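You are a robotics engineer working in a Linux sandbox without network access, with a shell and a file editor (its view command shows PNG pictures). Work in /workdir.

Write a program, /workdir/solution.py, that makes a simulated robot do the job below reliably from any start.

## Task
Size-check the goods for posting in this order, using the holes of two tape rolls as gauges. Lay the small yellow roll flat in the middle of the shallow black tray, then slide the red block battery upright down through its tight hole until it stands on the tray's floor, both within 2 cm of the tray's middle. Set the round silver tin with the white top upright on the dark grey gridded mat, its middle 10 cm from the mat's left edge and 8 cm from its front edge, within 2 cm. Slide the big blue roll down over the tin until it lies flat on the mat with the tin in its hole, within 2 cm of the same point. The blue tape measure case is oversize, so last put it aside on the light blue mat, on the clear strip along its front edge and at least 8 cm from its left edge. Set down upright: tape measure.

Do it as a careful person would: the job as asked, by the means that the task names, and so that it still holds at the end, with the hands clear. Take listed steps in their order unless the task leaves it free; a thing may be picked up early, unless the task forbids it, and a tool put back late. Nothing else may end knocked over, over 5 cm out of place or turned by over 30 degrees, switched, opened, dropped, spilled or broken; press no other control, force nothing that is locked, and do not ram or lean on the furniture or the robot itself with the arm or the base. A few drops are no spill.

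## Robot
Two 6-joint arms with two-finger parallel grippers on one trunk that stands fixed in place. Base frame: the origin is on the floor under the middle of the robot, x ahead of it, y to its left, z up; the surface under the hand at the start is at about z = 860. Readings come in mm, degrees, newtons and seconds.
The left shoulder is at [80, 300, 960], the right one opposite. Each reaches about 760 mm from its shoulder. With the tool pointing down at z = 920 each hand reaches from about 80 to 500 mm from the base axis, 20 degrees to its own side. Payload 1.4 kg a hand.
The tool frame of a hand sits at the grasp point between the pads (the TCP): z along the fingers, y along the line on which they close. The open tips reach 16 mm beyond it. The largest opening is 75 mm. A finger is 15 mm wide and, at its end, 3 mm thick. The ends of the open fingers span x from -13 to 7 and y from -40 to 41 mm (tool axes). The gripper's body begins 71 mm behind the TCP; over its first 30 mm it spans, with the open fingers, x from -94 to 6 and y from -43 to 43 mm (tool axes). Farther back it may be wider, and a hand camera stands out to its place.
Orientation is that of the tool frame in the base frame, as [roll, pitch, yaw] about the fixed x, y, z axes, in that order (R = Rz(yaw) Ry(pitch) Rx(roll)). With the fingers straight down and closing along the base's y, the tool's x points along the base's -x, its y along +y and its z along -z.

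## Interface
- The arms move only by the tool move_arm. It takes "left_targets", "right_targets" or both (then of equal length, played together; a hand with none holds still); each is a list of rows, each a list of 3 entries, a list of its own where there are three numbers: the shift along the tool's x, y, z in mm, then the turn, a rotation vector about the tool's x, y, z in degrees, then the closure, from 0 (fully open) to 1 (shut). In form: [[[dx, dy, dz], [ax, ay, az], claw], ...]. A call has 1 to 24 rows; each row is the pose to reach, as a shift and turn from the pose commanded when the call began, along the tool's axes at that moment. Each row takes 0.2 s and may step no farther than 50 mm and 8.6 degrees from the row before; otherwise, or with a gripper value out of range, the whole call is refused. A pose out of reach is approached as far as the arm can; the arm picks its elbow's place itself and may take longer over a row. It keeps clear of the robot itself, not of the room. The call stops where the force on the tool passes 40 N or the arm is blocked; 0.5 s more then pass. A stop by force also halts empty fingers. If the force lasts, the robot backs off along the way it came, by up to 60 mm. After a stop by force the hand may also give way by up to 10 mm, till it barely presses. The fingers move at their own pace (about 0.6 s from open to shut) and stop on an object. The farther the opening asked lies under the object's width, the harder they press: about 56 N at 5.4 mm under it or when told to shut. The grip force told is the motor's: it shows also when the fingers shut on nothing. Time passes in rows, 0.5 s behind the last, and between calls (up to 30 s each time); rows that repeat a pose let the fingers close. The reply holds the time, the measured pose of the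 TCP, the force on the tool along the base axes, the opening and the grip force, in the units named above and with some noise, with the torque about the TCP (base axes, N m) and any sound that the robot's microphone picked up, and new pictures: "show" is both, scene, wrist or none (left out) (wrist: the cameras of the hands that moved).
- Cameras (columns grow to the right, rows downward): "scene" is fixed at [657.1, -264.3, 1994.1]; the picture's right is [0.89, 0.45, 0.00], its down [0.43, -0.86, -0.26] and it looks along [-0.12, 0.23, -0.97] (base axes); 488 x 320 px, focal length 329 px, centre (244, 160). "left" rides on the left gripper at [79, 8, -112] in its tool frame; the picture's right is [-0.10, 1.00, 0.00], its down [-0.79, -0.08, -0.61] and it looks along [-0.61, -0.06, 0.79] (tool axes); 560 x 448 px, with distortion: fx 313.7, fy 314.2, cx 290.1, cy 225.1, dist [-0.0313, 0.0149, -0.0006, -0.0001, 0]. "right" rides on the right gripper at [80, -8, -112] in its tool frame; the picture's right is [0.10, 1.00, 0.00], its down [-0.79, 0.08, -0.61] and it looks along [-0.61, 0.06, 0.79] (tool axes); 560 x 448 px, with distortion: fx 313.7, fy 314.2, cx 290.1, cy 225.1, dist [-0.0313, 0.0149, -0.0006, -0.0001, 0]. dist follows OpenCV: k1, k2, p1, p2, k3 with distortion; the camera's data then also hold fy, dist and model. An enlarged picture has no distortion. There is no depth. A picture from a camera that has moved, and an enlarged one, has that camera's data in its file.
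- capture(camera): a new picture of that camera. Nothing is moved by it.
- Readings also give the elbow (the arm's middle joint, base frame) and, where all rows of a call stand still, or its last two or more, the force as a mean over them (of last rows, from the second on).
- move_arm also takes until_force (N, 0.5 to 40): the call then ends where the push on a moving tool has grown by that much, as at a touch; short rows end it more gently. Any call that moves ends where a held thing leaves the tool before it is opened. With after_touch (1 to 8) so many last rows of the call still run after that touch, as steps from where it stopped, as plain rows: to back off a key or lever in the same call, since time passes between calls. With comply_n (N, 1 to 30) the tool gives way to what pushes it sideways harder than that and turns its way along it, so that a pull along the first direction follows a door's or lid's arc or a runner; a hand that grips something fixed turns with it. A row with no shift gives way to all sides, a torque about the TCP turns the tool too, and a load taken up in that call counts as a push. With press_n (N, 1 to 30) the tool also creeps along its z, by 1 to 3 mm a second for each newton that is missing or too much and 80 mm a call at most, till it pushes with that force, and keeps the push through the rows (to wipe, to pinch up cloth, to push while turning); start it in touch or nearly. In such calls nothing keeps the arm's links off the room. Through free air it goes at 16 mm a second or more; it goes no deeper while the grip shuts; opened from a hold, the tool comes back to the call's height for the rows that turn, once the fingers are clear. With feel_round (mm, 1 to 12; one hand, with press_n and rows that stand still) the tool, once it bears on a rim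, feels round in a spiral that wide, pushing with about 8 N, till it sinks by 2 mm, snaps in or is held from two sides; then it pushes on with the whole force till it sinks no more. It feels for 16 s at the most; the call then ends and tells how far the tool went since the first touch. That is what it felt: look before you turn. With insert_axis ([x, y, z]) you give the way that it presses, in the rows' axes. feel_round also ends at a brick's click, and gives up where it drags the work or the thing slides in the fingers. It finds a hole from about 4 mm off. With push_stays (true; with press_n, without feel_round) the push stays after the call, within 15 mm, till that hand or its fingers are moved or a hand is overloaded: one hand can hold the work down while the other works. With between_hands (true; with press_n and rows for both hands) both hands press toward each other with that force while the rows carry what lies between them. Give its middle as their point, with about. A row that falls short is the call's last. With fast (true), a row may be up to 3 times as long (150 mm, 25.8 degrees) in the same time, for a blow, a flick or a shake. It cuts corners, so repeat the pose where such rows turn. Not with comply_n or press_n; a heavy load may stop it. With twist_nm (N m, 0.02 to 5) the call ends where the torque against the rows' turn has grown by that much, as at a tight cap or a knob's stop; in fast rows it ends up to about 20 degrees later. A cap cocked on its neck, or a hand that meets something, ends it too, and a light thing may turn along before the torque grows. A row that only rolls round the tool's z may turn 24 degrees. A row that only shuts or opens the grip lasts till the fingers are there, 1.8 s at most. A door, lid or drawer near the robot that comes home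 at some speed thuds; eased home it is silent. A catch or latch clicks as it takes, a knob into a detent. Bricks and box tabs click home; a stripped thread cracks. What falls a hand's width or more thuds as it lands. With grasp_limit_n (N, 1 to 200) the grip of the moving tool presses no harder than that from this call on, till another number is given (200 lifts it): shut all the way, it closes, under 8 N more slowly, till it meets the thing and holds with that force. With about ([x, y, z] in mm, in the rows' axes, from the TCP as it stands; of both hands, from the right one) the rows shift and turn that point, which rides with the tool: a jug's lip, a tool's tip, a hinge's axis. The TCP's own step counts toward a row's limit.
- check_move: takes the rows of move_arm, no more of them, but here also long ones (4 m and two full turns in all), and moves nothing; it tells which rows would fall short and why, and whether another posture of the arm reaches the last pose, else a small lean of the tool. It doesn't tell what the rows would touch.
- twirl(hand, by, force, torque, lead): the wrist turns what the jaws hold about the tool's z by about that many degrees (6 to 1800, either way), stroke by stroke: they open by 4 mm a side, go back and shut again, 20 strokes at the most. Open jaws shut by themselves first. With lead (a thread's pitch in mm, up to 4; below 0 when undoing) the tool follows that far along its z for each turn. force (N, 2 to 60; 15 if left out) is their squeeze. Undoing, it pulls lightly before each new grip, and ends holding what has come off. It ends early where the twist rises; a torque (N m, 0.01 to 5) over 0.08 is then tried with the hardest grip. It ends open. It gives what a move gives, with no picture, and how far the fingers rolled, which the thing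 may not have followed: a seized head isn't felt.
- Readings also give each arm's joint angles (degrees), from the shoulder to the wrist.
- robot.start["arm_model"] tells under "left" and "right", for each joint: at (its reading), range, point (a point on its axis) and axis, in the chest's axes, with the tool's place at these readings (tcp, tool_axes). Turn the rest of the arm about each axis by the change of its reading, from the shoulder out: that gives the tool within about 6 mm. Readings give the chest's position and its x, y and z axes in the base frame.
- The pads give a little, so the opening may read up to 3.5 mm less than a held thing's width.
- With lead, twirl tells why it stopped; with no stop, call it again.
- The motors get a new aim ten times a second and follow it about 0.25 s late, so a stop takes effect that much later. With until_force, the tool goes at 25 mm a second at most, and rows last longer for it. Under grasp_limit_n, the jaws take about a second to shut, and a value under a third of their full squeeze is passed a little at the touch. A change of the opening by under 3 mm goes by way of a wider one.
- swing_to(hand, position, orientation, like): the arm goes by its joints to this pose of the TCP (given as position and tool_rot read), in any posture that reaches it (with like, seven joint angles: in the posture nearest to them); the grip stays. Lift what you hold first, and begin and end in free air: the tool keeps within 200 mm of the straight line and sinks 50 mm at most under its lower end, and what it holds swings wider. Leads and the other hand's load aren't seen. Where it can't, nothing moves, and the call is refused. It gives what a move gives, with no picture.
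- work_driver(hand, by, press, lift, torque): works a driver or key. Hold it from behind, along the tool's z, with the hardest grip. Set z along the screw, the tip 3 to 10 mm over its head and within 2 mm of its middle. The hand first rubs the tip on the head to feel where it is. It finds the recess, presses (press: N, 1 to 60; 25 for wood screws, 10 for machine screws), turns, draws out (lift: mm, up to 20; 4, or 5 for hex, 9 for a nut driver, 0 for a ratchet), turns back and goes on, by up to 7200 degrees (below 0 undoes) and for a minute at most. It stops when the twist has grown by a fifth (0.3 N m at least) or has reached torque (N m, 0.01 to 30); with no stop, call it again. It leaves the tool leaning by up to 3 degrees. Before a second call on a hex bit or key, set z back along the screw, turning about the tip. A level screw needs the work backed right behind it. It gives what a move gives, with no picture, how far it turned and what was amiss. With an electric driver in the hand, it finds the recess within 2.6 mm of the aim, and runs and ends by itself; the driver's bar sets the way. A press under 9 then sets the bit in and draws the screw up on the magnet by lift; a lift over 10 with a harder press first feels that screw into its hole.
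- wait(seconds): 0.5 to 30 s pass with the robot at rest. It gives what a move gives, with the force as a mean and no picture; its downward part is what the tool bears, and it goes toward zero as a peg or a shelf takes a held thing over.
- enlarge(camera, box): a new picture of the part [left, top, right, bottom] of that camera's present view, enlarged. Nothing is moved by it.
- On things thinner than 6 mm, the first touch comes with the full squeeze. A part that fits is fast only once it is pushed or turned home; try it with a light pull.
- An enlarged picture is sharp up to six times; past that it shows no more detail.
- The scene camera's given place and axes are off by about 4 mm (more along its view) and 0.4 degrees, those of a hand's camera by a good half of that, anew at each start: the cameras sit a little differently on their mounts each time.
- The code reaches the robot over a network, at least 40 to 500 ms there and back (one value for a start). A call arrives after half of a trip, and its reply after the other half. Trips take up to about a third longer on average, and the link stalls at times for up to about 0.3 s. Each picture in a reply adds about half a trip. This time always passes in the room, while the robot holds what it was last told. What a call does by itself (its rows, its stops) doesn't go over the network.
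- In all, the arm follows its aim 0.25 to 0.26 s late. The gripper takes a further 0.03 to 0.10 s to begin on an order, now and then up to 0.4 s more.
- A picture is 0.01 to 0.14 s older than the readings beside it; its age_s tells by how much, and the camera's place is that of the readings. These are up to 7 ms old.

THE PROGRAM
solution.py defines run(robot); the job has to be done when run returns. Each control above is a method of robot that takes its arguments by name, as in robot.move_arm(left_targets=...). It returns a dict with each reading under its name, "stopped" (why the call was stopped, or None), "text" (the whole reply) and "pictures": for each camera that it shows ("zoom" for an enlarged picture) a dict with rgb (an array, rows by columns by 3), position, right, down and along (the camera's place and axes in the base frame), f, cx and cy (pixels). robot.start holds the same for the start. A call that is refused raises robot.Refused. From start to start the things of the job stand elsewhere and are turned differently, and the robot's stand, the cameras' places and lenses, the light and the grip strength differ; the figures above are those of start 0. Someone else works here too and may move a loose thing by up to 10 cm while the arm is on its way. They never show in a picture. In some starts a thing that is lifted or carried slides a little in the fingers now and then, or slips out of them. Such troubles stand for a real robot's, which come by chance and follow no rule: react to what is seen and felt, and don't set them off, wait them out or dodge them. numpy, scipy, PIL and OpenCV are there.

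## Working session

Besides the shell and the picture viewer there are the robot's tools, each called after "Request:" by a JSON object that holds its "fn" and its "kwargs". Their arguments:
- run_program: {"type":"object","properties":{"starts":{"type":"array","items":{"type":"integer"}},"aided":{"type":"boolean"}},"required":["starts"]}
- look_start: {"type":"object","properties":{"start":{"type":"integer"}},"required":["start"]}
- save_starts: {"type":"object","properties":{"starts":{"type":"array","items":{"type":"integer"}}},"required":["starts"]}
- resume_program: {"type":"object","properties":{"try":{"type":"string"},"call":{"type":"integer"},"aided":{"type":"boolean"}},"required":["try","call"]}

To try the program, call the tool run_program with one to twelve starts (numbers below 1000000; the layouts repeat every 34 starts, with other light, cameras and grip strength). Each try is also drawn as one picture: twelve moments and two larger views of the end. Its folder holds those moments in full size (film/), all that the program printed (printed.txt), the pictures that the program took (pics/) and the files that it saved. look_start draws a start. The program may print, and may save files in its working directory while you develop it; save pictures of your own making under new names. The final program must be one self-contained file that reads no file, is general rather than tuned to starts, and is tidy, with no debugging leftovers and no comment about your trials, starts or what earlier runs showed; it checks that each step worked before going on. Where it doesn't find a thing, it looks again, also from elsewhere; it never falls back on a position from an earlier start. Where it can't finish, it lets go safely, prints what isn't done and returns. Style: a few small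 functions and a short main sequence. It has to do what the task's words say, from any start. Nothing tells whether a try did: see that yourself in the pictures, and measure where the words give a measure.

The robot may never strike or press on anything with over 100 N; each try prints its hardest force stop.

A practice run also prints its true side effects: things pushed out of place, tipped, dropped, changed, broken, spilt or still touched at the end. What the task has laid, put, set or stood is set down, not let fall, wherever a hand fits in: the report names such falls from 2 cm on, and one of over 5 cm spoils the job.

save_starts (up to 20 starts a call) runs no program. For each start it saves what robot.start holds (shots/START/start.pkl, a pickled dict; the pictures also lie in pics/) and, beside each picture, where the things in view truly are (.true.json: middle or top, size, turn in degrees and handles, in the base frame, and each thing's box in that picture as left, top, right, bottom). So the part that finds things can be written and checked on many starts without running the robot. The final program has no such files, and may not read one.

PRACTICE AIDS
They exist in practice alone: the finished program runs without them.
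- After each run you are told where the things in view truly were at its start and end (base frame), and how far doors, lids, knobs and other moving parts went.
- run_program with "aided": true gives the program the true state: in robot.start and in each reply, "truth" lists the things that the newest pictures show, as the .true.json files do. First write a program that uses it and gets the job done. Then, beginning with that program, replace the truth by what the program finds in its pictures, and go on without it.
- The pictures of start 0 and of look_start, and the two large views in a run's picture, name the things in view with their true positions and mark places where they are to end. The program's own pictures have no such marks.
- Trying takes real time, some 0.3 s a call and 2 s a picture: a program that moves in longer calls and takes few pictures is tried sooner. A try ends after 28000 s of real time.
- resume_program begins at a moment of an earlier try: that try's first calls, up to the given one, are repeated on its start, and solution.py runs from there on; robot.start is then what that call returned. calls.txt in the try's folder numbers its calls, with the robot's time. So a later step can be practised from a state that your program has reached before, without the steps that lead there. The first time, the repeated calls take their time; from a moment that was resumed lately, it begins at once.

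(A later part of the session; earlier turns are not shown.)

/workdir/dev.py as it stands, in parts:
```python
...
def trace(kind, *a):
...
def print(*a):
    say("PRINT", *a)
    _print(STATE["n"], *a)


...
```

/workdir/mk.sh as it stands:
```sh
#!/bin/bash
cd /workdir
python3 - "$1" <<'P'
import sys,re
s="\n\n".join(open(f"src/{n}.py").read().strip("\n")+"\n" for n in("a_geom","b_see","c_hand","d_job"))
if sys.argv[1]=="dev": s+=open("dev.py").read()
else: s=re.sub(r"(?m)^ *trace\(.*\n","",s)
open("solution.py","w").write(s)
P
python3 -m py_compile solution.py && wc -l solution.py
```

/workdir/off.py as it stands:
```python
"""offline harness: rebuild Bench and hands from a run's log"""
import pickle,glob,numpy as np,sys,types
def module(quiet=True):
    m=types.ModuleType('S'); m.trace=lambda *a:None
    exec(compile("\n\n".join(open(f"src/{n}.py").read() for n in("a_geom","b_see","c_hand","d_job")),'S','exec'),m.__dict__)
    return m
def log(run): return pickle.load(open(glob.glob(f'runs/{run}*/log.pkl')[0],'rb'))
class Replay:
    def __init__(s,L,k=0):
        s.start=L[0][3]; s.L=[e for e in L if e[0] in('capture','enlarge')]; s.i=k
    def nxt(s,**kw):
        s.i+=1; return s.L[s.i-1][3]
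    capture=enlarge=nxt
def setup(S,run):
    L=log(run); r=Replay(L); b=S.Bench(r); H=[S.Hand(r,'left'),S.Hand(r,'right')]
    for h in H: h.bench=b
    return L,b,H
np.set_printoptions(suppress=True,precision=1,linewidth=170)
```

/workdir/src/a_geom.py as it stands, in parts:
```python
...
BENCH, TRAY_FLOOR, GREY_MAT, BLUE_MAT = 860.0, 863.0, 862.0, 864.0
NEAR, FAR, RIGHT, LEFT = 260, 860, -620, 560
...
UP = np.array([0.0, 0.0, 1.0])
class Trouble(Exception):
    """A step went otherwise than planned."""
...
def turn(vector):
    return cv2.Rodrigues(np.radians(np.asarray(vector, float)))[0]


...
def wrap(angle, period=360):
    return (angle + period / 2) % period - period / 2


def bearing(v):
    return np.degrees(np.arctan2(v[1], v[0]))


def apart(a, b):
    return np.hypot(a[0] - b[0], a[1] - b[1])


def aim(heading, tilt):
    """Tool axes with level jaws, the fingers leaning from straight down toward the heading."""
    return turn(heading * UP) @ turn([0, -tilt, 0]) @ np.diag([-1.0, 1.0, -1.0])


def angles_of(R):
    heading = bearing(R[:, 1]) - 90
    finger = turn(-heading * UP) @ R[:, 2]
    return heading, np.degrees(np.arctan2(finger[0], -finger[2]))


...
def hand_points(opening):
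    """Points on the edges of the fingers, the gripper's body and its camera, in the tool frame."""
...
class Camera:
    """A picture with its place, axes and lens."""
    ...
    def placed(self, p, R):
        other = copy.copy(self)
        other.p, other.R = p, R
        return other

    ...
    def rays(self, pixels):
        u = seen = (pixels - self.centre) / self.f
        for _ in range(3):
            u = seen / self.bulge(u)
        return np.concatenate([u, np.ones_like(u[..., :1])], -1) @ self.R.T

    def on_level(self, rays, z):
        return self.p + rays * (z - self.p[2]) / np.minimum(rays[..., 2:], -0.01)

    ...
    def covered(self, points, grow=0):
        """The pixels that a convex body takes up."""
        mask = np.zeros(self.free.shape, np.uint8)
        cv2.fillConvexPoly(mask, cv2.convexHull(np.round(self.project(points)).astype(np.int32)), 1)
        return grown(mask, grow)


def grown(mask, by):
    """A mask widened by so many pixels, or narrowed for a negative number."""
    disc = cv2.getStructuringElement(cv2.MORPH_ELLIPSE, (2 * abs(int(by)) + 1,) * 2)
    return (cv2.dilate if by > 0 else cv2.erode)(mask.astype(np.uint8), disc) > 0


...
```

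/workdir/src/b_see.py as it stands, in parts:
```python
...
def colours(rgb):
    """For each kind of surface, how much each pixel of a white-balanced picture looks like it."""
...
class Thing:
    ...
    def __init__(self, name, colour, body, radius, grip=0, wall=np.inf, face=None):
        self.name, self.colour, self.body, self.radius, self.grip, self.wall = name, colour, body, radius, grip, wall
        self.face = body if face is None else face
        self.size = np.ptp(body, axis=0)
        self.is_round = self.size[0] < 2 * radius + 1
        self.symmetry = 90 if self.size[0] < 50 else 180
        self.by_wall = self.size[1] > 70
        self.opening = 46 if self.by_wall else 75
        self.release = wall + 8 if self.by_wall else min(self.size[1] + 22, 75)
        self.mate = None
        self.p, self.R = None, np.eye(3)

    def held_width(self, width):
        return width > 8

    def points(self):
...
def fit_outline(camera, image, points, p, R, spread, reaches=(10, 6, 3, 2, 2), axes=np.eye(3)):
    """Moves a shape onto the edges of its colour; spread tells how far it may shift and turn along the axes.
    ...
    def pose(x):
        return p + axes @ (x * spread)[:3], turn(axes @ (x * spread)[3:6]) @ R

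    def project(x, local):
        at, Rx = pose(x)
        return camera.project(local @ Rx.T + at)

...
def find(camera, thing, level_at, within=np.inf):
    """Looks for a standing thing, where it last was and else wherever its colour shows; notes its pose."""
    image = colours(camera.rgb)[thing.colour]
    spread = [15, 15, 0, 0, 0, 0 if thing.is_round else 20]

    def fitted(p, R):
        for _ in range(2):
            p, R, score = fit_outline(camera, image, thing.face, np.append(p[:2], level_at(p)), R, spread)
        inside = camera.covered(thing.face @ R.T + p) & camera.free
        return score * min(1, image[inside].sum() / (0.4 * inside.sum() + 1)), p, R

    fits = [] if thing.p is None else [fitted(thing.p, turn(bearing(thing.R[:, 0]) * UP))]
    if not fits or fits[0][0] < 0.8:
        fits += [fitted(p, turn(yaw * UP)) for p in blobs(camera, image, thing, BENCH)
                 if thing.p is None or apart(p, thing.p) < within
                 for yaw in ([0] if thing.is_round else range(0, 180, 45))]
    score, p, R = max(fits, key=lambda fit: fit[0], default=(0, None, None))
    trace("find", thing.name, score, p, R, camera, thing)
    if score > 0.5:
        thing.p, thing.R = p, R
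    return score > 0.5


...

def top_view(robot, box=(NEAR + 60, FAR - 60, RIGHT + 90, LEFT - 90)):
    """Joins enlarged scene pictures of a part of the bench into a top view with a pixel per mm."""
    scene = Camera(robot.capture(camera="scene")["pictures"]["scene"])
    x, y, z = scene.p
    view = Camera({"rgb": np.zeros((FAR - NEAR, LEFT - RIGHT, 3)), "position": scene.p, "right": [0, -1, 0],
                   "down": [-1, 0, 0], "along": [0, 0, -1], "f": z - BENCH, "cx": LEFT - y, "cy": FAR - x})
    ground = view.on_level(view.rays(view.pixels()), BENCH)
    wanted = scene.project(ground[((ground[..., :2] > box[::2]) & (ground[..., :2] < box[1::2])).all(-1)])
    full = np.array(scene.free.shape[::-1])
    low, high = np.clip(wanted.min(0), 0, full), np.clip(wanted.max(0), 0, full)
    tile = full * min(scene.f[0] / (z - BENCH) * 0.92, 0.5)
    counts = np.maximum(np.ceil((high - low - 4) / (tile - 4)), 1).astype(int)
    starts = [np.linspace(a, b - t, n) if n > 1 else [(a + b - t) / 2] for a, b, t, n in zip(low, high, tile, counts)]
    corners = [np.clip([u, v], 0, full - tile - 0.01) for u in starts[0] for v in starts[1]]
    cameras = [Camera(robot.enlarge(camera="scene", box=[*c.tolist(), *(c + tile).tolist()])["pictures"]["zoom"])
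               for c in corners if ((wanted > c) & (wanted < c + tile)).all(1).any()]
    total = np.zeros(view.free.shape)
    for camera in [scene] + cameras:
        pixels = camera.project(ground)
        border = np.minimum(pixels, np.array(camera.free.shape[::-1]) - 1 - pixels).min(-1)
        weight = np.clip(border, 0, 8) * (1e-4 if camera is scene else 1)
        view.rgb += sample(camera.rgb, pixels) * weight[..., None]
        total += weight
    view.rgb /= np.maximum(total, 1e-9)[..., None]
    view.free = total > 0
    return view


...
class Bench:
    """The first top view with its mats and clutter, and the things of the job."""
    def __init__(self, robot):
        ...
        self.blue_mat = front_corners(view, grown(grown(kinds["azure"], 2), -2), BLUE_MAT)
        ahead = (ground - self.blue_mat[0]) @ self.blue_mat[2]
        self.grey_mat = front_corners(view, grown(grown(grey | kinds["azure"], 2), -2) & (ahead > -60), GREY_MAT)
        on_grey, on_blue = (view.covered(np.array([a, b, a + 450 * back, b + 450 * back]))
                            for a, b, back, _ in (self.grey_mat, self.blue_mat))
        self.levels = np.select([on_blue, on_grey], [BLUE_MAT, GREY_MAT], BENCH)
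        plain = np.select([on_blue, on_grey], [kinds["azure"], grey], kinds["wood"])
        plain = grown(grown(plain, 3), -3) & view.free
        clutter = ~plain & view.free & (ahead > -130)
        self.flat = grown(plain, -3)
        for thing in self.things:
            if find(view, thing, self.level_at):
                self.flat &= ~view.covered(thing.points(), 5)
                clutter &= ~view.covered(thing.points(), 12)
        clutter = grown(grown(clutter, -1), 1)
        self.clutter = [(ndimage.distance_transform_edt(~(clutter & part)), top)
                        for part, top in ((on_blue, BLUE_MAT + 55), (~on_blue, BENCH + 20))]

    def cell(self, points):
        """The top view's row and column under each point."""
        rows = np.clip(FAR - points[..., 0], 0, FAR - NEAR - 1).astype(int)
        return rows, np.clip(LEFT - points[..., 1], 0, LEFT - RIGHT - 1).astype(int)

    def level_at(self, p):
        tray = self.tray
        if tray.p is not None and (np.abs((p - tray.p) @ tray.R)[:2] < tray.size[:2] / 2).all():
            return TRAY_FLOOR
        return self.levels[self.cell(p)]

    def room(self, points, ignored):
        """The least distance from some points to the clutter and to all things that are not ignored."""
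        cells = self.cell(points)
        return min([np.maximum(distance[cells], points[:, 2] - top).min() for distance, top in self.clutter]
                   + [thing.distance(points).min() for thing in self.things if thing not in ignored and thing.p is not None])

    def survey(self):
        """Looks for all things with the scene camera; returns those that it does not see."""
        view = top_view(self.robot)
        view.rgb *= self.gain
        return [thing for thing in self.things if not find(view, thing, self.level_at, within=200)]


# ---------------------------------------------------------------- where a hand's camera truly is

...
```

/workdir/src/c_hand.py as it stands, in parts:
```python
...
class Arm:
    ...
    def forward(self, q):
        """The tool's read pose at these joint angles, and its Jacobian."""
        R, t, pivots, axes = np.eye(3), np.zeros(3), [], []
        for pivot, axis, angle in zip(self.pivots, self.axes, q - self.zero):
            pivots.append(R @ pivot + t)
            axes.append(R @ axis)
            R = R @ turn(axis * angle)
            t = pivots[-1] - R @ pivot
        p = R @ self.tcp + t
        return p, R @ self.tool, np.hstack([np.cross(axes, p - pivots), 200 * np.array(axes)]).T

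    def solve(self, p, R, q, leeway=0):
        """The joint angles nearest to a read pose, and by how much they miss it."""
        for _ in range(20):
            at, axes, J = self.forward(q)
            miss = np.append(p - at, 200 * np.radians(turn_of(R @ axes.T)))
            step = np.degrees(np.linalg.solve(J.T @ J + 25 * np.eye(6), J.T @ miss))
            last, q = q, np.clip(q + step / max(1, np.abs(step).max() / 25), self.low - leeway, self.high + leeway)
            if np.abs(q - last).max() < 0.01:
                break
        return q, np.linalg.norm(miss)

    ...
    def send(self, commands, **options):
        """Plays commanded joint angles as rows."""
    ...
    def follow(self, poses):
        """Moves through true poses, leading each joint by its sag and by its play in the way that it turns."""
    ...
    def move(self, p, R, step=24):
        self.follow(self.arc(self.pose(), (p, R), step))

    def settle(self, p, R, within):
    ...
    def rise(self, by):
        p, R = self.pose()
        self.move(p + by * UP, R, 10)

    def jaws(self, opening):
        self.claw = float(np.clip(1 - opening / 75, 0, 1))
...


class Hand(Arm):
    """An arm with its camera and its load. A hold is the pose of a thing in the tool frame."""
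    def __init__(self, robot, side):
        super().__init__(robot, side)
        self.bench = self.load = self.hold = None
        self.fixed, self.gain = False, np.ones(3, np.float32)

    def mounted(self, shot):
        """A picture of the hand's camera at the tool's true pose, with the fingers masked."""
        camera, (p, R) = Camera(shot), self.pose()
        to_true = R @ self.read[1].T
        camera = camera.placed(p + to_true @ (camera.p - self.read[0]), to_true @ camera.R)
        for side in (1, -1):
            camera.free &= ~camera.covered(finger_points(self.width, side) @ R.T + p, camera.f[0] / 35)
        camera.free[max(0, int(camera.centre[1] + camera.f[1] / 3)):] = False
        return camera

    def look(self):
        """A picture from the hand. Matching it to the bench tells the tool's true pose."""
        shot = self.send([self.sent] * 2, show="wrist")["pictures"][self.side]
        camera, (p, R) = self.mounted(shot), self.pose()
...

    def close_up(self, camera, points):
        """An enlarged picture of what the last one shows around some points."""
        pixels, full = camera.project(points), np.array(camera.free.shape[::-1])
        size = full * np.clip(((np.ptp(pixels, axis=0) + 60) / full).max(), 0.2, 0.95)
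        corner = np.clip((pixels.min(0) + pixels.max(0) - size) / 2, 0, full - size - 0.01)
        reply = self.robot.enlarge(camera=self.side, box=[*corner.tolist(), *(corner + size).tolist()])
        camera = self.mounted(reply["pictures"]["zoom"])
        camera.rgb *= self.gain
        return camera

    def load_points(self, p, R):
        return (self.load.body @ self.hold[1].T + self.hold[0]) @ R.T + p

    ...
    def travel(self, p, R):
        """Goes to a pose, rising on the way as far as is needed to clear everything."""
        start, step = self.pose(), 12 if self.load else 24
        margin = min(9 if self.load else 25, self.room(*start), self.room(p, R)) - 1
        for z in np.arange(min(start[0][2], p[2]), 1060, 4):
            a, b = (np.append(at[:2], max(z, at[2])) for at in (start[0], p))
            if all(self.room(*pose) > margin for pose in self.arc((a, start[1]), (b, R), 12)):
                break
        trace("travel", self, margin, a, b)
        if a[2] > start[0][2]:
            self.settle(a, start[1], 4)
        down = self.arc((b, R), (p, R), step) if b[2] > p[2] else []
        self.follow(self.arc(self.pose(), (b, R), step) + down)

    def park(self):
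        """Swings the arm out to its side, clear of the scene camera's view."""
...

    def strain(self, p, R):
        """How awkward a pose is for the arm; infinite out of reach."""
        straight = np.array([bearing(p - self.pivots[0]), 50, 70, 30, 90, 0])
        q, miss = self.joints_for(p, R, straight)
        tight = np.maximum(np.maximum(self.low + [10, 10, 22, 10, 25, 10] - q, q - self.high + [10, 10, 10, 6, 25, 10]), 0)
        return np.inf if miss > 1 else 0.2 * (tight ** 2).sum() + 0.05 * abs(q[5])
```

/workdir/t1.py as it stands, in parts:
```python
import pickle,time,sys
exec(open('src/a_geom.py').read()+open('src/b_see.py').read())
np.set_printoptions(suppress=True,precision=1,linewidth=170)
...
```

```bash
cd /workdir; cp -r src src_v1; python3 - <<'E'
import re
def sub(f,a,b,n=1):
    s=open(f).read(); assert s.count(a)>=1,(f,a); open(f,'w').write(s.replace(a,b) if n==0 else s.replace(a,b,n))
c='src/c_hand.py'
sub(c,'200 * np.array(axes)','50 * np.array(axes)')
sub(c,'200 * np.radians','50 * np.radians')
sub(c,'"""The joint angles nearest to a read pose, and by how much they miss it."""','"""The joint angles nearest to a read pose, and by how much they miss it; out of reach, the tool leans."""')
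sub(c,'+ 25 * np.eye(6)','+ 16 * np.eye(6)')
sub(c,'np.inf if miss > 1 else','np.inf if miss > 0.3 else')
s=open(c).read()
i=s.index('    def close_up'); j=s.index('    def load_points')
s=s[:i]+s[j:]
s=s.replace('''        self.fixed, self.gain = False, np.ones(3, np.float32)
''','''        self.fixed, self.gain = False, np.ones(3, np.float32)
        self.mount = self.mount_error(Camera(robot.start["pictures"][side]))

    def mount_error(self, camera):
        """How far the camera sits from its given place, in the tool frame, going by where it sees the fingertips."""
        (p, R), errors = self.read, []
        for side in (1, -1):
            tip = p + R @ [5.2, side * (self.width / 2 + 1.9), 16]
            u, v = camera.project(tip).astype(int) - 22
            window = camera.rgb[v:v + 45, u:u + 45, 0]
            rows, columns = np.nonzero(window < (np.median(window[:8]) + window.min()) / 2 + 1)
            ray = camera.rays(np.array([u + columns[rows < rows.min() + 4].mean(), v + rows.min() - 0.5]))
            errors.append((tip - camera.p - ray * ((tip - camera.p) @ ray) / (ray @ ray)) @ R)
        return np.mean(errors, axis=0) * (np.abs(errors).max() < 7)
''')
s=s.replace("camera.placed(p + to_true @ (camera.p - self.read[0]), to_true @ camera.R)","camera.placed(p + to_true @ (camera.p - self.read[0]) + R @ self.mount, to_true @ camera.R)")
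s=s.replace("margin = min(9 if self.load else 25, self.room(*start), self.room(p, R)) - 1","margin = np.clip(min(self.room(*start), self.room(p, R)) - 1, 4, 8 if self.load else 24)")
open(c,'w').write(s)

b='src/b_see.py'
sub(b,'''        self.p, self.R = None, np.eye(3)

    def held_width(self, width):
        return width > 8
''','''        self.p, self.R, self.seen = None, np.eye(3), False

    def fills(self, opening):
        """Whether shut jaws stand as wide as they do on this thing."""
        return any(abs(width - 2 - opening) < 5 for width in ([self.wall] if self.by_wall else self.size[:2]))
''')
sub(b,'''        thing.p, thing.R = p, R
    return score > 0.5''','''        thing.p, thing.R, thing.seen = p, R, True
    return score > 0.5''')
sub(b,'''def top_view(robot, box=(NEAR + 60, FAR - 60, RIGHT + 90, LEFT - 90)):''','''def top_view(robot, box=WORK_AREA):''')
s=open(b).read()
i=s.index('        clutter = ~plain & view.free'); j=s.index('    def cell(')
s=s[:i]+'''        self.flat, self.clutter = grown(plain, -3), ~plain & view.free & (ahead > -130)
        self.strike_off([thing for thing in self.things if find(view, thing, self.level_at)])

    def strike_off(self, things):
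        """Takes things out of the first view's clutter, and maps the distances to what is left of it."""
        for thing in things:
            self.flat &= ~self.view.covered(thing.points(), 5)
            self.clutter &= ~self.view.covered(thing.points(), 12)
        clutter, on_blue = grown(grown(self.clutter, -1), 1), self.levels == BLUE_MAT
        self.distances = [(ndimage.distance_transform_edt(~(clutter & part)), top)
                          for part, top in ((on_blue, BLUE_MAT + 55), (~on_blue, BENCH + 20))]

'''+s[j:]
s=s.replace("for distance, top in self.clutter]","for distance, top in self.distances]")
i=s.index('    def survey('); j=s.index('# ---------------------------------------------------------------- where a hand')
s=s[:i]+'''    def survey(self, things, box=WORK_AREA):
        """Looks for things with the scene camera."""
        view = top_view(self.robot, box)
        view.rgb *= self.gain
        for thing in things:
            thing.seen = find(view, thing, self.level_at, within=300)

    def has_moved(self, thing):
        probe, (x, y, _) = copy.copy(thing), thing.p
        self.survey([probe], (x - 40, x + 40, y - 40, y + 40))
        return apart(probe.p, thing.p) > 8


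'''+s[j:]
open(b,'w').write(s)
sub('src/a_geom.py','WOOD =','WORK_AREA = (320, 800, -530, 470)\nWOOD =')
E
cat > src/d_job.py <<'E'
# ---------------------------------------------------------------- choosing a grip

def tool_pose(hold, foot, heading):
    """The tool's pose that has a held thing standing upright at a place."""
    level = hold[1].T
    R = turn((heading - angles_of(level)[0]) * UP) @ level
    return foot - R @ hold[0], R


def planned_holds(thing):
    """Holds with level jaws: across the thing, or on either wall of a roll that is too wide for them."""
    sides = np.array([1, -1]) * (thing.radius - thing.wall / 2) if thing.by_wall else [0]
    return [(8 * UP - np.array([0, side, thing.grip]) @ aim(0, tilt), aim(0, tilt).T)
            for tilt in range(10, 61 if thing.grip > 30 else 56, 5) for side in sides]


def best_spot(hand, thing, hold, spots, placing):
    """Of several (cost, foot, heading), the one that is easiest to reach with room to spare: cost and tool pose."""
    best = (np.inf, None, None)
    points, load = hand_points(thing.release if placing else thing.opening), thing.body @ hold[1].T + hold[0]
    for cost, foot, heading in sorted(spots, key=lambda spot: spot[0]):
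        p, R = tool_pose(hold, foot, heading)
        room = hand.bench.room(points @ R.T + p, [thing, placing and thing.mate])
        if placing:
            room = min(room, 3 * hand.bench.room(load @ R.T + p, [thing, thing.mate]) + 6)
        cost += max(15 - room, 0) ** 2
        if room > 2 and cost < best[0]:
            cost += max(hand.strain(p, R), hand.strain(p + (33 if thing.mate else 20) * UP, R))
            best = min(best, (cost, p, R), key=lambda choice: choice[0])
    return best


def any_heading(hand, foot):
    way = bearing(foot - hand.pivots[0])
    return [(abs(off) / 10, foot, way + off) for off in range(-105, 106, 15)]


def free_spots(hand, thing):
    """Places on the bare bench near a thing's last one."""
    feet = [thing.p + [x, y, 0] for x in range(0, -241, -40) for y in range(-80, 81, 40)]
    return [(apart(foot, thing.p) / 5, np.append(foot[:2], BENCH), bearing(foot - hand.pivots[0]))
            for foot in feet if foot[0] > 400 and hand.bench.level_at(foot + [thing.size[0] / 2, 0, 0]) == BENCH]


def plan_grip(hands, thing, spots):
    """The hand, hold and heading that suit both the thing's place and one of the spots, or None."""
    plans = []
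    for hand in hands:
        starts = any_heading(hand, thing.p)
        if not thing.is_round:
            starts = [(0, thing.p, bearing(thing.R[:, 0]) + off) for off in range(0, 360, thing.symmetry)]
        for hold in planned_holds(thing):
            cost, _, R = best_spot(hand, thing, hold, starts, placing=False)
            if cost < np.inf:
                heading, tilt = angles_of(R)
                cost += best_spot(hand, thing, hold, spots(hand), placing=True)[0] + 0.02 * (tilt - 20) ** 2
                plans.append((cost, hand, hold, heading))
    trace("plan", thing.name, [(float(c.round()), k.side[0], round(angles_of(h[1].T)[1]), round(a)) for c, k, h, a in sorted(plans, key=lambda plan: plan[0])[:3]])
    cost, *plan = min(plans, key=lambda plan: plan[0], default=[np.inf])
    return plan if cost < np.inf else None


# ---------------------------------------------------------------- picking up and setting down

def pick_up(hand, thing, hold, heading):
    hand.jaws(thing.opening)
    above = (thing.size[2] - thing.grip + 30) * UP
    p, R = tool_pose(hold, thing.p, heading)
    hand.travel(p + above + 10 * UP - 10 * turn(heading * UP)[:, 0], aim(heading, min(angles_of(R)[1], 35)))
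    place, yaw = thing.p, bearing(thing.R[:, 0])
    seen = find(hand.look(), thing, hand.bench.level_at, within=130)
    turned = wrap(bearing(thing.R[:, 0]) - yaw, 180)
    if not seen or apart(place, thing.p) > 12 or abs(turned) > 15:
        raise Trouble(f"the {thing.name} is not where it was")
    p, R = tool_pose(hold, thing.p, heading + turned)
    hand.settle(p + above - 8 * UP, R, 3)
    hand.look()
    hand.settle(p + above - 12 * UP, R, 2)
    hand.settle(p, R, 2)
    hand.jaws(0)
    if not thing.fills(hand.width):
        raise Trouble(f"the {thing.name} was missed")
    hand.load, hand.hold = thing, hold
    camera = hand.look()
    p, R = hand.pose()
    foot = (thing.p - p) @ R
    hand.hold = np.array([foot[0], hold[0][1], foot[2]]), R.T @ turn((angles_of(R)[0] + wrap(yaw - heading, 180) // 90 * 0) * UP)
    hand.hold = hand.hold[0], hand.hold[1] @ turn(90 * round((yaw - heading) / 90) * UP)
    if thing.mate:
        check_hold(hand, camera, thing.p[2])
    trace("hold", hand)
    hand.settle(p + 20 * UP, R, 4)


def check_hold(hand, camera, level=None):
    """Measures how the load sits in the fingers: how far it has slid down, or where it bears on a known level."""
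    thing, (p, R) = hand.load, hand.pose()
    foot, axes = p + R @ hand.hold[0], R @ hand.hold[1]
    spread = [1.5, 0.7, 5, 1, 3, 0] if thing.by_wall else [0.2, 0.5, 5, 0, 0, 0]
    if level is not None:
        foot, spread[:3] = camera.on_level(foot - camera.p, level), (4, 2, 0)
    if not thing.by_wall:
        camera.free &= ~camera.covered(hand.load_points(p, R)[thing.body[:, 2] > 0], 12)
    image, ahead = colours(camera.rgb)[thing.colour], turn(angles_of(R)[0] * UP)
    foot, axes, score = fit_outline(camera, image, thing.face, foot, axes, spread, axes=ahead)
    trace("fit", thing.name, camera, thing.face, foot, axes, score)
    if score > 0.5:
        hand.hold = (foot - p) @ R, R.T @ axes


def lower(hand, p, R):
    """Lets the load down in short steps, true over its place, till it bears; returns its height over that place."""
    stalls = 0
    while stalls < 3 and hand.pose()[0][2] > p[2] - 15:
        z = hand.pose()[0][2]
        hand.follow([(np.append(p[:2], z - 3), R)])
        stalls = stalls + 1 if z - hand.pose()[0][2] < 1.2 else 0
    trace("down", hand, hand.pose()[0][2] - p[2])
    return hand.pose()[0][2] - p[2]


def let_go(hand):
    thing, (p, R) = hand.load, hand.pose()
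    hand.follow([(p + 4 * UP, R)])
    hand.load = None
    thing.p, thing.R = p + R @ hand.hold[0], turn(bearing((R @ hand.hold[1])[:, 0]) * UP)
    hand.jaws(thing.release)
    hand.move(p + (thing.size[2] - thing.grip + 35) * UP, R, 8)


def fit_on_mate(hand, heading):
    """Slides the battery into its roll, or the roll over its tin, with a new look after each touch of the rim."""
    thing, mate, level = hand.load, hand.load.mate, None
    if thing.by_wall and hand.bench.has_moved(mate):
        raise Trouble(f"the {mate.name} is not where it was")
    for _ in range(6):
        for gap, within in ((5, 1.5), (3.5, 0.7)):
            camera = hand.look()
            check_hold(hand, camera, level)
            if not thing.by_wall:
                camera.free &= ~camera.covered(hand.load_points(*hand.pose()), 4)
                if not find(camera, mate, hand.bench.level_at, within=20):
                    raise Trouble(f"the {mate.name} is not where it was")
            p, R = tool_pose(hand.hold, mate.p, heading)
            if thing.by_wall:
                p -= 3 * R[:, 1] * np.sign(hand.hold[0][1])
            if level is not None:
                hand.rise(6)
            hand.settle(p + (mate.size[2] + gap) * UP, R, within)
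            level = None
        height = lower(hand, p, R)
        if height < 6:
            return
        if height > mate.size[2] - 5:
            level = mate.p[2] + mate.size[2]
        else:
            hand.rise(mate.size[2] + 8 - height)
    raise Trouble(f"the {thing.name} does not go down")


def set_down(hand, spots):
    """Carries the load to the best of some spots and lets go once it bears there."""
    thing = hand.load
    _, p, R = best_spot(hand, thing, hand.hold, spots, placing=True)
    if p is None:
        raise Trouble(f"the place of the {thing.name} is out of reach")
    if thing.mate and apart(p + R @ hand.hold[0], thing.mate.p) < 1:
        hand.travel(p + (thing.mate.size[2] + 11) * UP, R)
        fit_on_mate(hand, angles_of(R)[0])
    else:
        hand.travel(p + 18 * UP, R)
        hand.look()
        hand.settle(p + 10 * UP, R, 2.5)
        if lower(hand, p, R) > 13:
            raise Trouble(f"something is under the {thing.name}")
    trace("look", hand, hand.look(), None)
    let_go(hand)


def clear_hand(hand):
    """Empties and parks a hand after a trouble. A load goes onto the bare bench, or else down where it is."""
    for attempt in range(5):
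        try:
            hand.send([hand.sent] * 4)
            if hand.load and hand.width > 8 and attempt < 3:
                set_down(hand, free_spots(hand, hand.load))
            elif hand.load and hand.width > 8:
                lower(hand, hand.pose()[0] - 80 * UP, hand.pose()[1])
                let_go(hand)
            else:
                hand.load = None
                if hand.width > 8:
                    hand.jaws(hand.width + 15)
                hand.rise(45)
            return hand.park()
        except Trouble as trouble:
            print(trouble)


def search(hands, thing):
    """Looks for a thing from several places with the hands' cameras."""
    bench = hands[0].bench
    for hand in hands:
        for way in (-35, 0, 35):
            hand.travel(np.append(hand.pivots[0][:2], 990) + 320 * turn(way * UP)[:, 0], aim(way, 10))
            if find(hand.look(), thing, bench.level_at):
                break
        hand.park()
        if thing.seen:
            return bench.strike_off([thing])


# ---------------------------------------------------------------- the job

class Step:
    """A thing to be put on one of some spots, and the test of its being there."""

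    def __init__(self, thing, spots, is_there, guide=None):
        self.thing, self.spots, self.is_there, self.tries = thing, spots, is_there, 8
        self.needs = [thing, guide] if guide else [thing]

    def done(self):
        return all(thing.seen for thing in self.needs) and self.is_there(self.thing.p)

    def attempt(self, hands):
        """Moves the thing once: to its place, or if no grip suits both places, to where it is better to grip."""
        for spots in (self.spots, lambda hand: free_spots(hand, self.thing)):
            plan = plan_grip(hands, self.thing, spots)
            if plan:
                pick_up(plan[0], self.thing, *plan[1:])
                set_down(plan[0], spots(plan[0]))
                return plan[0].park()
        self.tries = 0


def job_steps(bench):
    tray, yellow, battery, tin, blue, case = bench.things
    corner, _, back, across = bench.grey_mat
    point = corner + 100 * across + 80 * back
    left, right, back, across = bench.blue_mat
    strip = [(1.5 * off + (70 - margin) / 5, right - margin * across + (27 + off / 12) * back, bearing(-across) - off)
             for off in range(0, 46, 5) for margin in (39, 45, 55, 70)]

    def on_strip(p):
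        return 14 < (p - right) @ back < 46 and (p - left) @ across > 115 and (right - p) @ across > 25

    return [Step(yellow, lambda hand: any_heading(hand, np.append(tray.p[:2], TRAY_FLOOR)), lambda p: apart(p, tray.p) < 12, tray),
            Step(battery, lambda hand: any_heading(hand, yellow.p), lambda p: apart(p, yellow.p) < 5, yellow),
            Step(tin, lambda hand: any_heading(hand, point), lambda p: apart(p, point) < 11),
            Step(blue, lambda hand: any_heading(hand, tin.p), lambda p: apart(p, tin.p) < 11 and apart(p, point) < 16, tin),
            Step(case, lambda hand: strip, on_strip)]


def work_on(step, hands):
    """Finds what a step needs and has a go at it; then looks at the whole bench again."""
    bench = hands[0].bench
    step.tries -= 1
    try:
        for thing in step.needs:
            if not thing.seen:
                search(hands, thing)
        if step.done():
            return
        if all(thing.seen for thing in step.needs):
            step.attempt(hands)
        else:
            step.tries -= 3
    except Trouble as trouble:
        print(trouble)
        for hand in hands:
            if hand.pose()[0][0] > 250:
                clear_hand(hand)
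    bench.survey(bench.things)


def run(robot):
    hands = [Hand(robot, "left"), Hand(robot, "right")]
    for hand in hands:
        hand.park()
    hands[0].bench = hands[1].bench = Bench(robot)
    steps = job_steps(hands[0].bench)
    while open_steps := [step for step in steps if step.tries > 0 and not step.done()]:
        work_on(open_steps[0], hands)
    undone = [step.thing.name for step in steps if not step.done()]
    print("not in place: " + ", ".join(undone) if undone else "all things are in place")
E
python3 - <<'E'
f='/workdir/src/d_job.py'; s=open(f).read()
i=s.index("    foot = (thing.p - p) @ R\n"); j=s.index("    if thing.mate:\n        check_hold")
s=s[:i]+'''    foot, squared = (thing.p - p) @ R, angles_of(R)[0] + 90 * round((yaw - heading) / 90)
    hand.hold = np.array([foot[0], hold[0][1], foot[2]]), R.T @ turn(squared * UP)
'''+s[j:]
open(f,'w').write(s)
E
./mk.sh dev; cat > t10.py <<'E'
from off import *
import os,time
S=module()
class R: pass
for k in (0,1,2,3,4,20,21):
    r=R(); r.start=pickle.load(open(f'shots/{k}/start.pkl','rb'))
    print(k,[S.Hand(r,s).mount for s in('left','right')])
S.trace=lambda k,*a: print(*a) if k=='plan' else None
for run in ('009_start0','009_start1','009_start2','009_start3'):
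    L,b,H=setup(S,run); t=time.time()
    for st in S.job_steps(b):
        pl=S.plan_grip(H,st.thing,st.spots)
        c,p,R=S.best_spot(pl[0],st.thing,pl[1],st.spots(pl[0]),True)
        st.thing.p=p+R@pl[1][0]; print('   ->',st.thing.p,np.array(S.angles_of(R)))
    print(time.time()-t)
E
python3 t10.py
```

```text
1080 solution.py
0 [array([-0.8, -0.1, -0.4]), array([-0.3, -0.7,  0.2])]
1 [array([-0.3,  3.2,  0.1]), array([-0.3, -0.4, -0.1])]
2 [array([ 0.8, -3. ,  0.4]), array([0.6, 0. , 0.5])]
3 [array([ 1.8, -0. ,  1.2]), array([-0.8, -2.7, -0.3])]
4 [array([-1.7,  0.5, -0.9]), array([-0.1,  1.4, -0.2])]
20 [array([ 0.4, -1.1, -0. ]), array([1.5, 1.6, 0.9])]
21 [array([2.2, 0.3, 1.2]), array([3. , 2.5, 1.7])]
yellow roll [(3.0, 'r', 25, 17), (4.0, 'r', 30, 17), (7.0, 'r', 35, 17)]
   -> [528.3  -2.4 863. ] [17.4 25. ]
battery [(2.0, 'r', 30, 0), (5.0, 'r', 35, 0), (8.0, 'r', 40, 0)]
   -> [528.3  -2.4 863. ] [32.4 30. ]
tin [(13.0, 'l', 45, 7), (18.0, 'l', 50, 7), (25.0, 'l', 55, 7)]
   -> [698.1 271.9 862. ] [-2.5 45. ]
blue roll [(13.0, 'l', 45, -15), (13.0, 'l', 45, -15), (18.0, 'l', 50, -15)]
   -> [698.1 271.9 862. ] [-2.5 45. ]
tape measure [(94.0, 'r', 60, -68), (95.0, 'r', 55, -68), (130.0, 'r', 50, -68)]
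   -> [ 681.2 -121.1  864. ] [61. 60.]
8.272135972976685
yellow roll [(3.0, 'r', 25, 16), (4.0, 'r', 30, 16), (4.0, 'r', 20, 1)]
   -> [484.2 -14.4 863. ] [19. 25.]
battery [(49.0, 'r', 20, 4), (50.0, 'r', 25, 4), (53.0, 'r', 30, 4)]
   -> [484.2 -14.4 863. ] [34. 20.]
tin [(5.0, 'l', 35, 0), (8.0, 'l', 40, 0), (13.0, 'l', 45, 0)]
   -> [663.1 252.5 862. ] [-4.5 35. ]
blue roll [(7.0, 'l', 35, -19), (7.0, 'l', 35, -19), (8.0, 'l', 40, -19)]
   -> [663.1 252.5 862. ] [10.5 35. ]
tape measure [(74.0, 'r', 50, -64), (76.0, 'r', 55, -64), (76.0, 'r', 45, -64)]
   -> [ 634.9 -129.9  864. ] [61. 50.]
7.222411632537842
yellow roll [(3.0, 'r', 25, 16), (4.0, 'r', 30, 16), (7.0, 'r', 35, 16)]
   -> [527.2  -5.8 863. ] [17.2 25. ]
battery [(3.0, 'r', 30, 17), (5.0, 'r', 35, 17), (14.0, 'r', 40, 17)]
   -> [527.2  -5.8 863. ] [32.2 30. ]
tin [(15.0, 'l', 45, 3), (21.0, 'l', 50, 3), (29.0, 'l', 55, -12)]
   -> [696.8 265.8 862. ] [-18.1  45. ]
blue roll [(13.0, 'l', 45, -12), (13.0, 'l', 45, -12), (18.0, 'l', 50, -12)]
   -> [696.8 265.8 862. ] [-3.1 45. ]
tape measure [(87.0, 'r', 60, -53), (93.0, 'r', 55, -53), (101.0, 'r', 50, -53)]
   -> [ 678.2 -124.2  864. ] [60.7 60. ]
8.66518259048462
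yellow roll [(10.0, 'r', 20, 76), (10.0, 'r', 25, 61), (11.0, 'r', 30, 61)]
   -> [476.8 -59.4 863. ] [30. 20.]
battery [(1.0, 'r', 20, -18), (2.0, 'r', 15, -18), (2.0, 'r', 25, -18)]
   -> [476.8 -59.4 863. ] [30. 20.]
tin [(5.0, 'l', 35, -1), (8.0, 'l', 40, -1), (13.0, 'l', 45, -1)]
   -> [642.  215.1 862. ] [-8.3 35. ]
blue roll [(5.0, 'l', 35, -21), (5.0, 'l', 35, -21), (7.0, 'l', 30, -21)]
   -> [642.  215.1 862. ] [-8.3 35. ]
tape measure [(67.0, 'r', 55, 49), (70.0, 'r', 45, 49), (73.0, 'r', 50, 49)]
   -> [ 628.2 -169.5  864. ] [71.3 55. ]
6.982702970504761
```

Request:
{"fn": "run_program", "kwargs": {"starts": [0,1,2,4], "aided": true}}

```text
start 0: the program ran to its end; ended at 322 s after 218 calls; force stops 0; side effects: none; picture: runs/010_start0/film.png
truly, at the start (base frame, mm): insulating tape middle [563.0, -150.0, 869.0], turned -162.0 degrees; antistatic tray top [530.0, -10.0, 863.0], turned -90.0 degrees; block battery middle [458.0, -341.0, 884.0], turned 90.0 degrees; alcohol pad tin middle [548.0, 353.0, 871.0], turned 97.0 degrees; gridded bench mat middle [844.0, 63.0, 861.0], turned -90.0 degrees; masking tape middle [532.0, 167.0, 872.0], turned 135.0 degrees; tape measure middle [546.0, -395.0, 893.0], turned -71.0 degrees; blue mat front top [677.0, -25.0, 864.0], turned -90.0 degrees; fine screwdriver middle [621.0, -376.0, 865.0], turned 92.0 degrees; fine screwdriver middle [638.0, -380.0, 865.0], turned 90.0 degrees; fine screwdriver middle [655.0, -384.0, 865.0], turned 88.0 degrees; antistatic tray middle [530.0, -10.0, 871.0], turned -90.0 degrees; solder reel middle [692.0, -405.0, 873.0], turned -90.0 degrees; green test board middle [735.0, -335.0, 865.0], turned -86.0 degrees; four-port controller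 board middle [726.0, 76.0, 882.0], turned -90.0 degrees; antistatic brush middle [640.0, 620.0, 868.0], turned 0.0 degrees
truly, at the end (base frame, mm): insulating tape middle [531.0, -9.0, 873.0], turned -146.0 degrees; antistatic tray top [530.0, -10.0, 863.0], turned -90.0 degrees; block battery middle [530.0, -9.0, 888.0], turned 123.0 degrees; alcohol pad tin middle [704.0, 259.0, 873.0], turned 86.0 degrees; gridded bench mat middle [844.0, 63.0, 861.0], turned -90.0 degrees; masking tape middle [705.0, 264.0, 874.0], turned 145.0 degrees; tape measure middle [681.0, -127.0, 897.0], turned 56.0 degrees; blue mat front top [677.0, -25.0, 864.0], turned -90.0 degrees; cleaning cloth middle [468.0, 768.0, 861.0], its own corners [[382.0, 843.0, 861.0], [393.0, 686.0, 861.0], [550.0, 695.0, 861.0], [539.0, 852.0, 861.0]], 100% lying open
truly, parts that move: disc hub turns from 0 (shut) to 360 (open) degrees: -0 at the start, -0 to -0 on the way, -0 at the end; fan push switch slides from 0 (shut) to 3 (open) mm: -0 at the start, -0 to -0 on the way, -0 at the end; fan rotor turns from 0 (shut) to 360 (open) degrees: 0 at the start, 0 to 0 on the way, 0 at the end; reset lever turns from 0 (shut) to 22 (open) degrees: -0 at the start, -0 to -0 on the way, -0 at the end
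218 all things are in place
calls 218 clock 318.7 cpu 38

start 1: the program ran to its end; ended at 305 s after 213 calls; force stops 0; side effects: none; picture: runs/010_start1/film.png
truly, at the start (base frame, mm): insulating tape middle [485.0, -176.0, 869.0], turned 5.0 degrees; antistatic tray top [480.0, -10.0, 863.0], turned -90.0 degrees; block battery middle [550.0, -227.0, 884.0], turned 6.0 degrees; alcohol pad tin middle [526.0, 312.0, 871.0], turned -110.0 degrees; gridded bench mat middle [794.0, 63.0, 861.0], turned -90.0 degrees; masking tape middle [476.0, 164.0, 872.0], turned -74.0 degrees; tape measure middle [448.0, -351.0, 893.0], turned 115.0 degrees; blue mat front top [627.0, -25.0, 864.0], turned -90.0 degrees; supply lead plug middle [638.0, 400.0, 863.0], turned -90.0 degrees; fine screwdriver middle [571.0, -376.0, 865.0], turned 92.0 degrees; fine screwdriver middle [588.0, -380.0, 865.0], turned 90.0 degrees; fine screwdriver middle [605.0, -384.0, 865.0], turned 88.0 degrees; antistatic tray middle [480.0, -10.0, 871.0], turned -90.0 degrees; four-port controller board middle [676.0, 76.0, 882.0], turned -90.0 degrees; solder reel middle [642.0, -405.0, 873.0], turned -90.0 degrees; antistatic brush middle [590.0, 620.0, 868.0], turned 0.0 degrees
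truly, at the end (base frame, mm): insulating tape middle [479.0, -10.0, 873.0], turned 8.0 degrees; antistatic tray top [480.0, -10.0, 863.0], turned -90.0 degrees; block battery middle [478.0, -11.0, 888.0], turned 34.0 degrees; alcohol pad tin middle [665.0, 258.0, 873.0], turned -115.0 degrees; gridded bench mat middle [794.0, 63.0, 861.0], turned -90.0 degrees; masking tape middle [664.0, 252.0, 874.0], turned -60.0 degrees; tape measure middle [635.0, -124.0, 898.0], turned -118.0 degrees; blue mat front top [627.0, -25.0, 864.0], turned -90.0 degrees
truly, parts that move: disc hub turns from 0 (shut) to 360 (open) degrees: -0 at the start, -0 to -0 on the way, -0 at the end; fan push switch slides from 0 (shut) to 3 (open) mm: -0 at the start, -0 to -0 on the way, -0 at the end; fan rotor turns from 0 (shut) to 360 (open) degrees: 0 at the start, 0 to 0 on the way, 0 at the end; reset lever turns from 0 (shut) to 22 (open) degrees: -0 at the start, -0 to -0 on the way, -0 at the end
213 all things are in place
calls 213 clock 302.1 cpu 35

start 2: the program ran to its end; ended at 417 s after 321 calls; force stops 0; side effects: none; picture: runs/010_start2/film.png
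truly, at the start (base frame, mm): insulating tape middle [550.0, -167.0, 869.0], turned 46.0 degrees; antistatic tray top [530.0, -10.0, 863.0], turned -90.0 degrees; block battery middle [582.0, -271.0, 884.0], turned 106.0 degrees; alcohol pad tin middle [568.0, 324.0, 871.0], turned -25.0 degrees; gridded bench mat middle [844.0, 63.0, 861.0], turned -90.0 degrees; masking tape middle [518.0, 195.0, 872.0], turned -68.0 degrees; tape measure middle [526.0, -355.0, 893.0], turned 126.0 degrees; blue mat front top [677.0, -25.0, 864.0], turned -90.0 degrees; fine screwdriver middle [621.0, -376.0, 865.0], turned 92.0 degrees; fine screwdriver middle [638.0, -380.0, 865.0], turned 90.0 degrees; fine screwdriver middle [655.0, -384.0, 865.0], turned 88.0 degrees; antistatic tray middle [530.0, -10.0, 871.0], turned -90.0 degrees; solder reel middle [692.0, -405.0, 873.0], turned -90.0 degrees; green test board middle [735.0, -335.0, 865.0], turned -86.0 degrees; four-port controller board middle [726.0, 76.0, 882.0], turned -90.0 degrees; antistatic brush middle [640.0, 620.0, 868.0], turned 0.0 degrees
truly, at the end (base frame, mm): insulating tape middle [532.0, -7.0, 873.0], turned 48.0 degrees; antistatic tray top [530.0, -10.0, 863.0], turned -90.0 degrees; block battery middle [531.0, -9.0, 888.0], turned 122.0 degrees; alcohol pad tin middle [703.0, 260.0, 873.0], turned -46.0 degrees; gridded bench mat middle [844.0, 63.0, 861.0], turned -90.0 degrees; masking tape middle [701.0, 264.0, 874.0], turned -59.0 degrees; tape measure middle [684.0, -126.0, 897.0], turned -124.0 degrees; blue mat front top [677.0, -25.0, 864.0], turned -90.0 degrees; cleaning cloth middle [468.0, 768.0, 861.0], its own corners [[382.0, 843.0, 861.0], [393.0, 686.0, 861.0], [550.0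, 695.0, 861.0], [539.0, 852.0, 861.0]], 100% lying open
truly, parts that move: disc hub turns from 0 (shut) to 360 (open) degrees: -0 at the start, -0 to -0 on the way, -0 at the end; fan push switch slides from 0 (shut) to 3 (open) mm: -0 at the start, -0 to -0 on the way, -0 at the end; fan rotor turns from 0 (shut) to 360 (open) degrees: 0 at the start, 0 to 0 on the way, 0 at the end; reset lever turns from 0 (shut) to 22 (open) degrees: -0 at the start, -0 to -0 on the way, -0 at the end
226 something is under the tape measure
261 the right hand is held up
321 all things are in place
calls 321 clock 415.5 cpu 52

start 4: the program ran to its end; ended at 310 s after 188 calls; force stops 0; side effects: none; picture: runs/010_start4/film.png
truly, at the start (base frame, mm): insulating tape middle [485.0, -222.0, 869.0], turned -106.0 degrees; antistatic tray top [480.0, -60.0, 863.0], turned -90.0 degrees; block battery middle [551.0, -206.0, 884.0], turned 16.0 degrees; alcohol pad tin middle [480.0, 287.0, 871.0], turned -70.0 degrees; gridded bench mat middle [794.0, 13.0, 861.0], turned -90.0 degrees; masking tape middle [478.0, 139.0, 872.0], turned 97.0 degrees; tape measure middle [455.0, -442.0, 893.0], turned -70.0 degrees; blue mat front top [627.0, -75.0, 864.0], turned -90.0 degrees; fine screwdriver middle [571.0, -426.0, 865.0], turned 92.0 degrees; fine screwdriver middle [588.0, -430.0, 865.0], turned 90.0 degrees; antistatic tray middle [480.0, -60.0, 871.0], turned -90.0 degrees; fine screwdriver middle [605.0, -434.0, 865.0], turned 88.0 degrees; solder reel middle [642.0, -455.0, 873.0], turned -90.0 degrees; green test board middle [685.0, -385.0, 865.0], turned -86.0 degrees; antistatic brush middle [590.0, 570.0, 868.0], turned 0.0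 degrees; card loader board middle [690.0, -113.0, 882.0], turned -88.0 degrees
truly, at the end (base frame, mm): insulating tape middle [478.0, -59.0, 873.0], turned -87.0 degrees; antistatic tray top [480.0, -60.0, 863.0], turned -90.0 degrees; block battery middle [551.0, -206.0, 884.0], turned 16.0 degrees; alcohol pad tin middle [653.0, 212.0, 873.0], turned -76.0 degrees; gridded bench mat middle [794.0, 13.0, 861.0], turned -90.0 degrees; masking tape middle [652.0, 208.0, 874.0], turned 109.0 degrees; tape measure middle [631.0, -171.0, 897.0], turned 76.0 degrees; blue mat front top [627.0, -75.0, 864.0], turned -90.0 degrees; cleaning cloth middle [418.0, 718.0, 861.0], its own corners [[332.0, 793.0, 861.0], [343.0, 636.0, 861.0], [500.0, 645.0, 861.0], [489.0, 802.0, 861.0]], 100% lying open
truly, parts that move: disc hub turns from 0 (shut) to 360 (open) degrees: -0 at the start, -0 to -0 on the way, -0 at the end; reset lever turns from 0 (shut) to 22 (open) degrees: -0 at the start, -0 to -0 on the way, -0 at the end; fan push switch slides from 0 (shut) to 3 (open) mm: -0 at the start, -0 to -0 on the way, -0 at the end; fan rotor turns from 0 (shut) to 360 (open) degrees: 0 at the start, 0 to 0 on the way, 0 at the end
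188 not in place: battery
calls 188 clock 304.3 cpu 31
```

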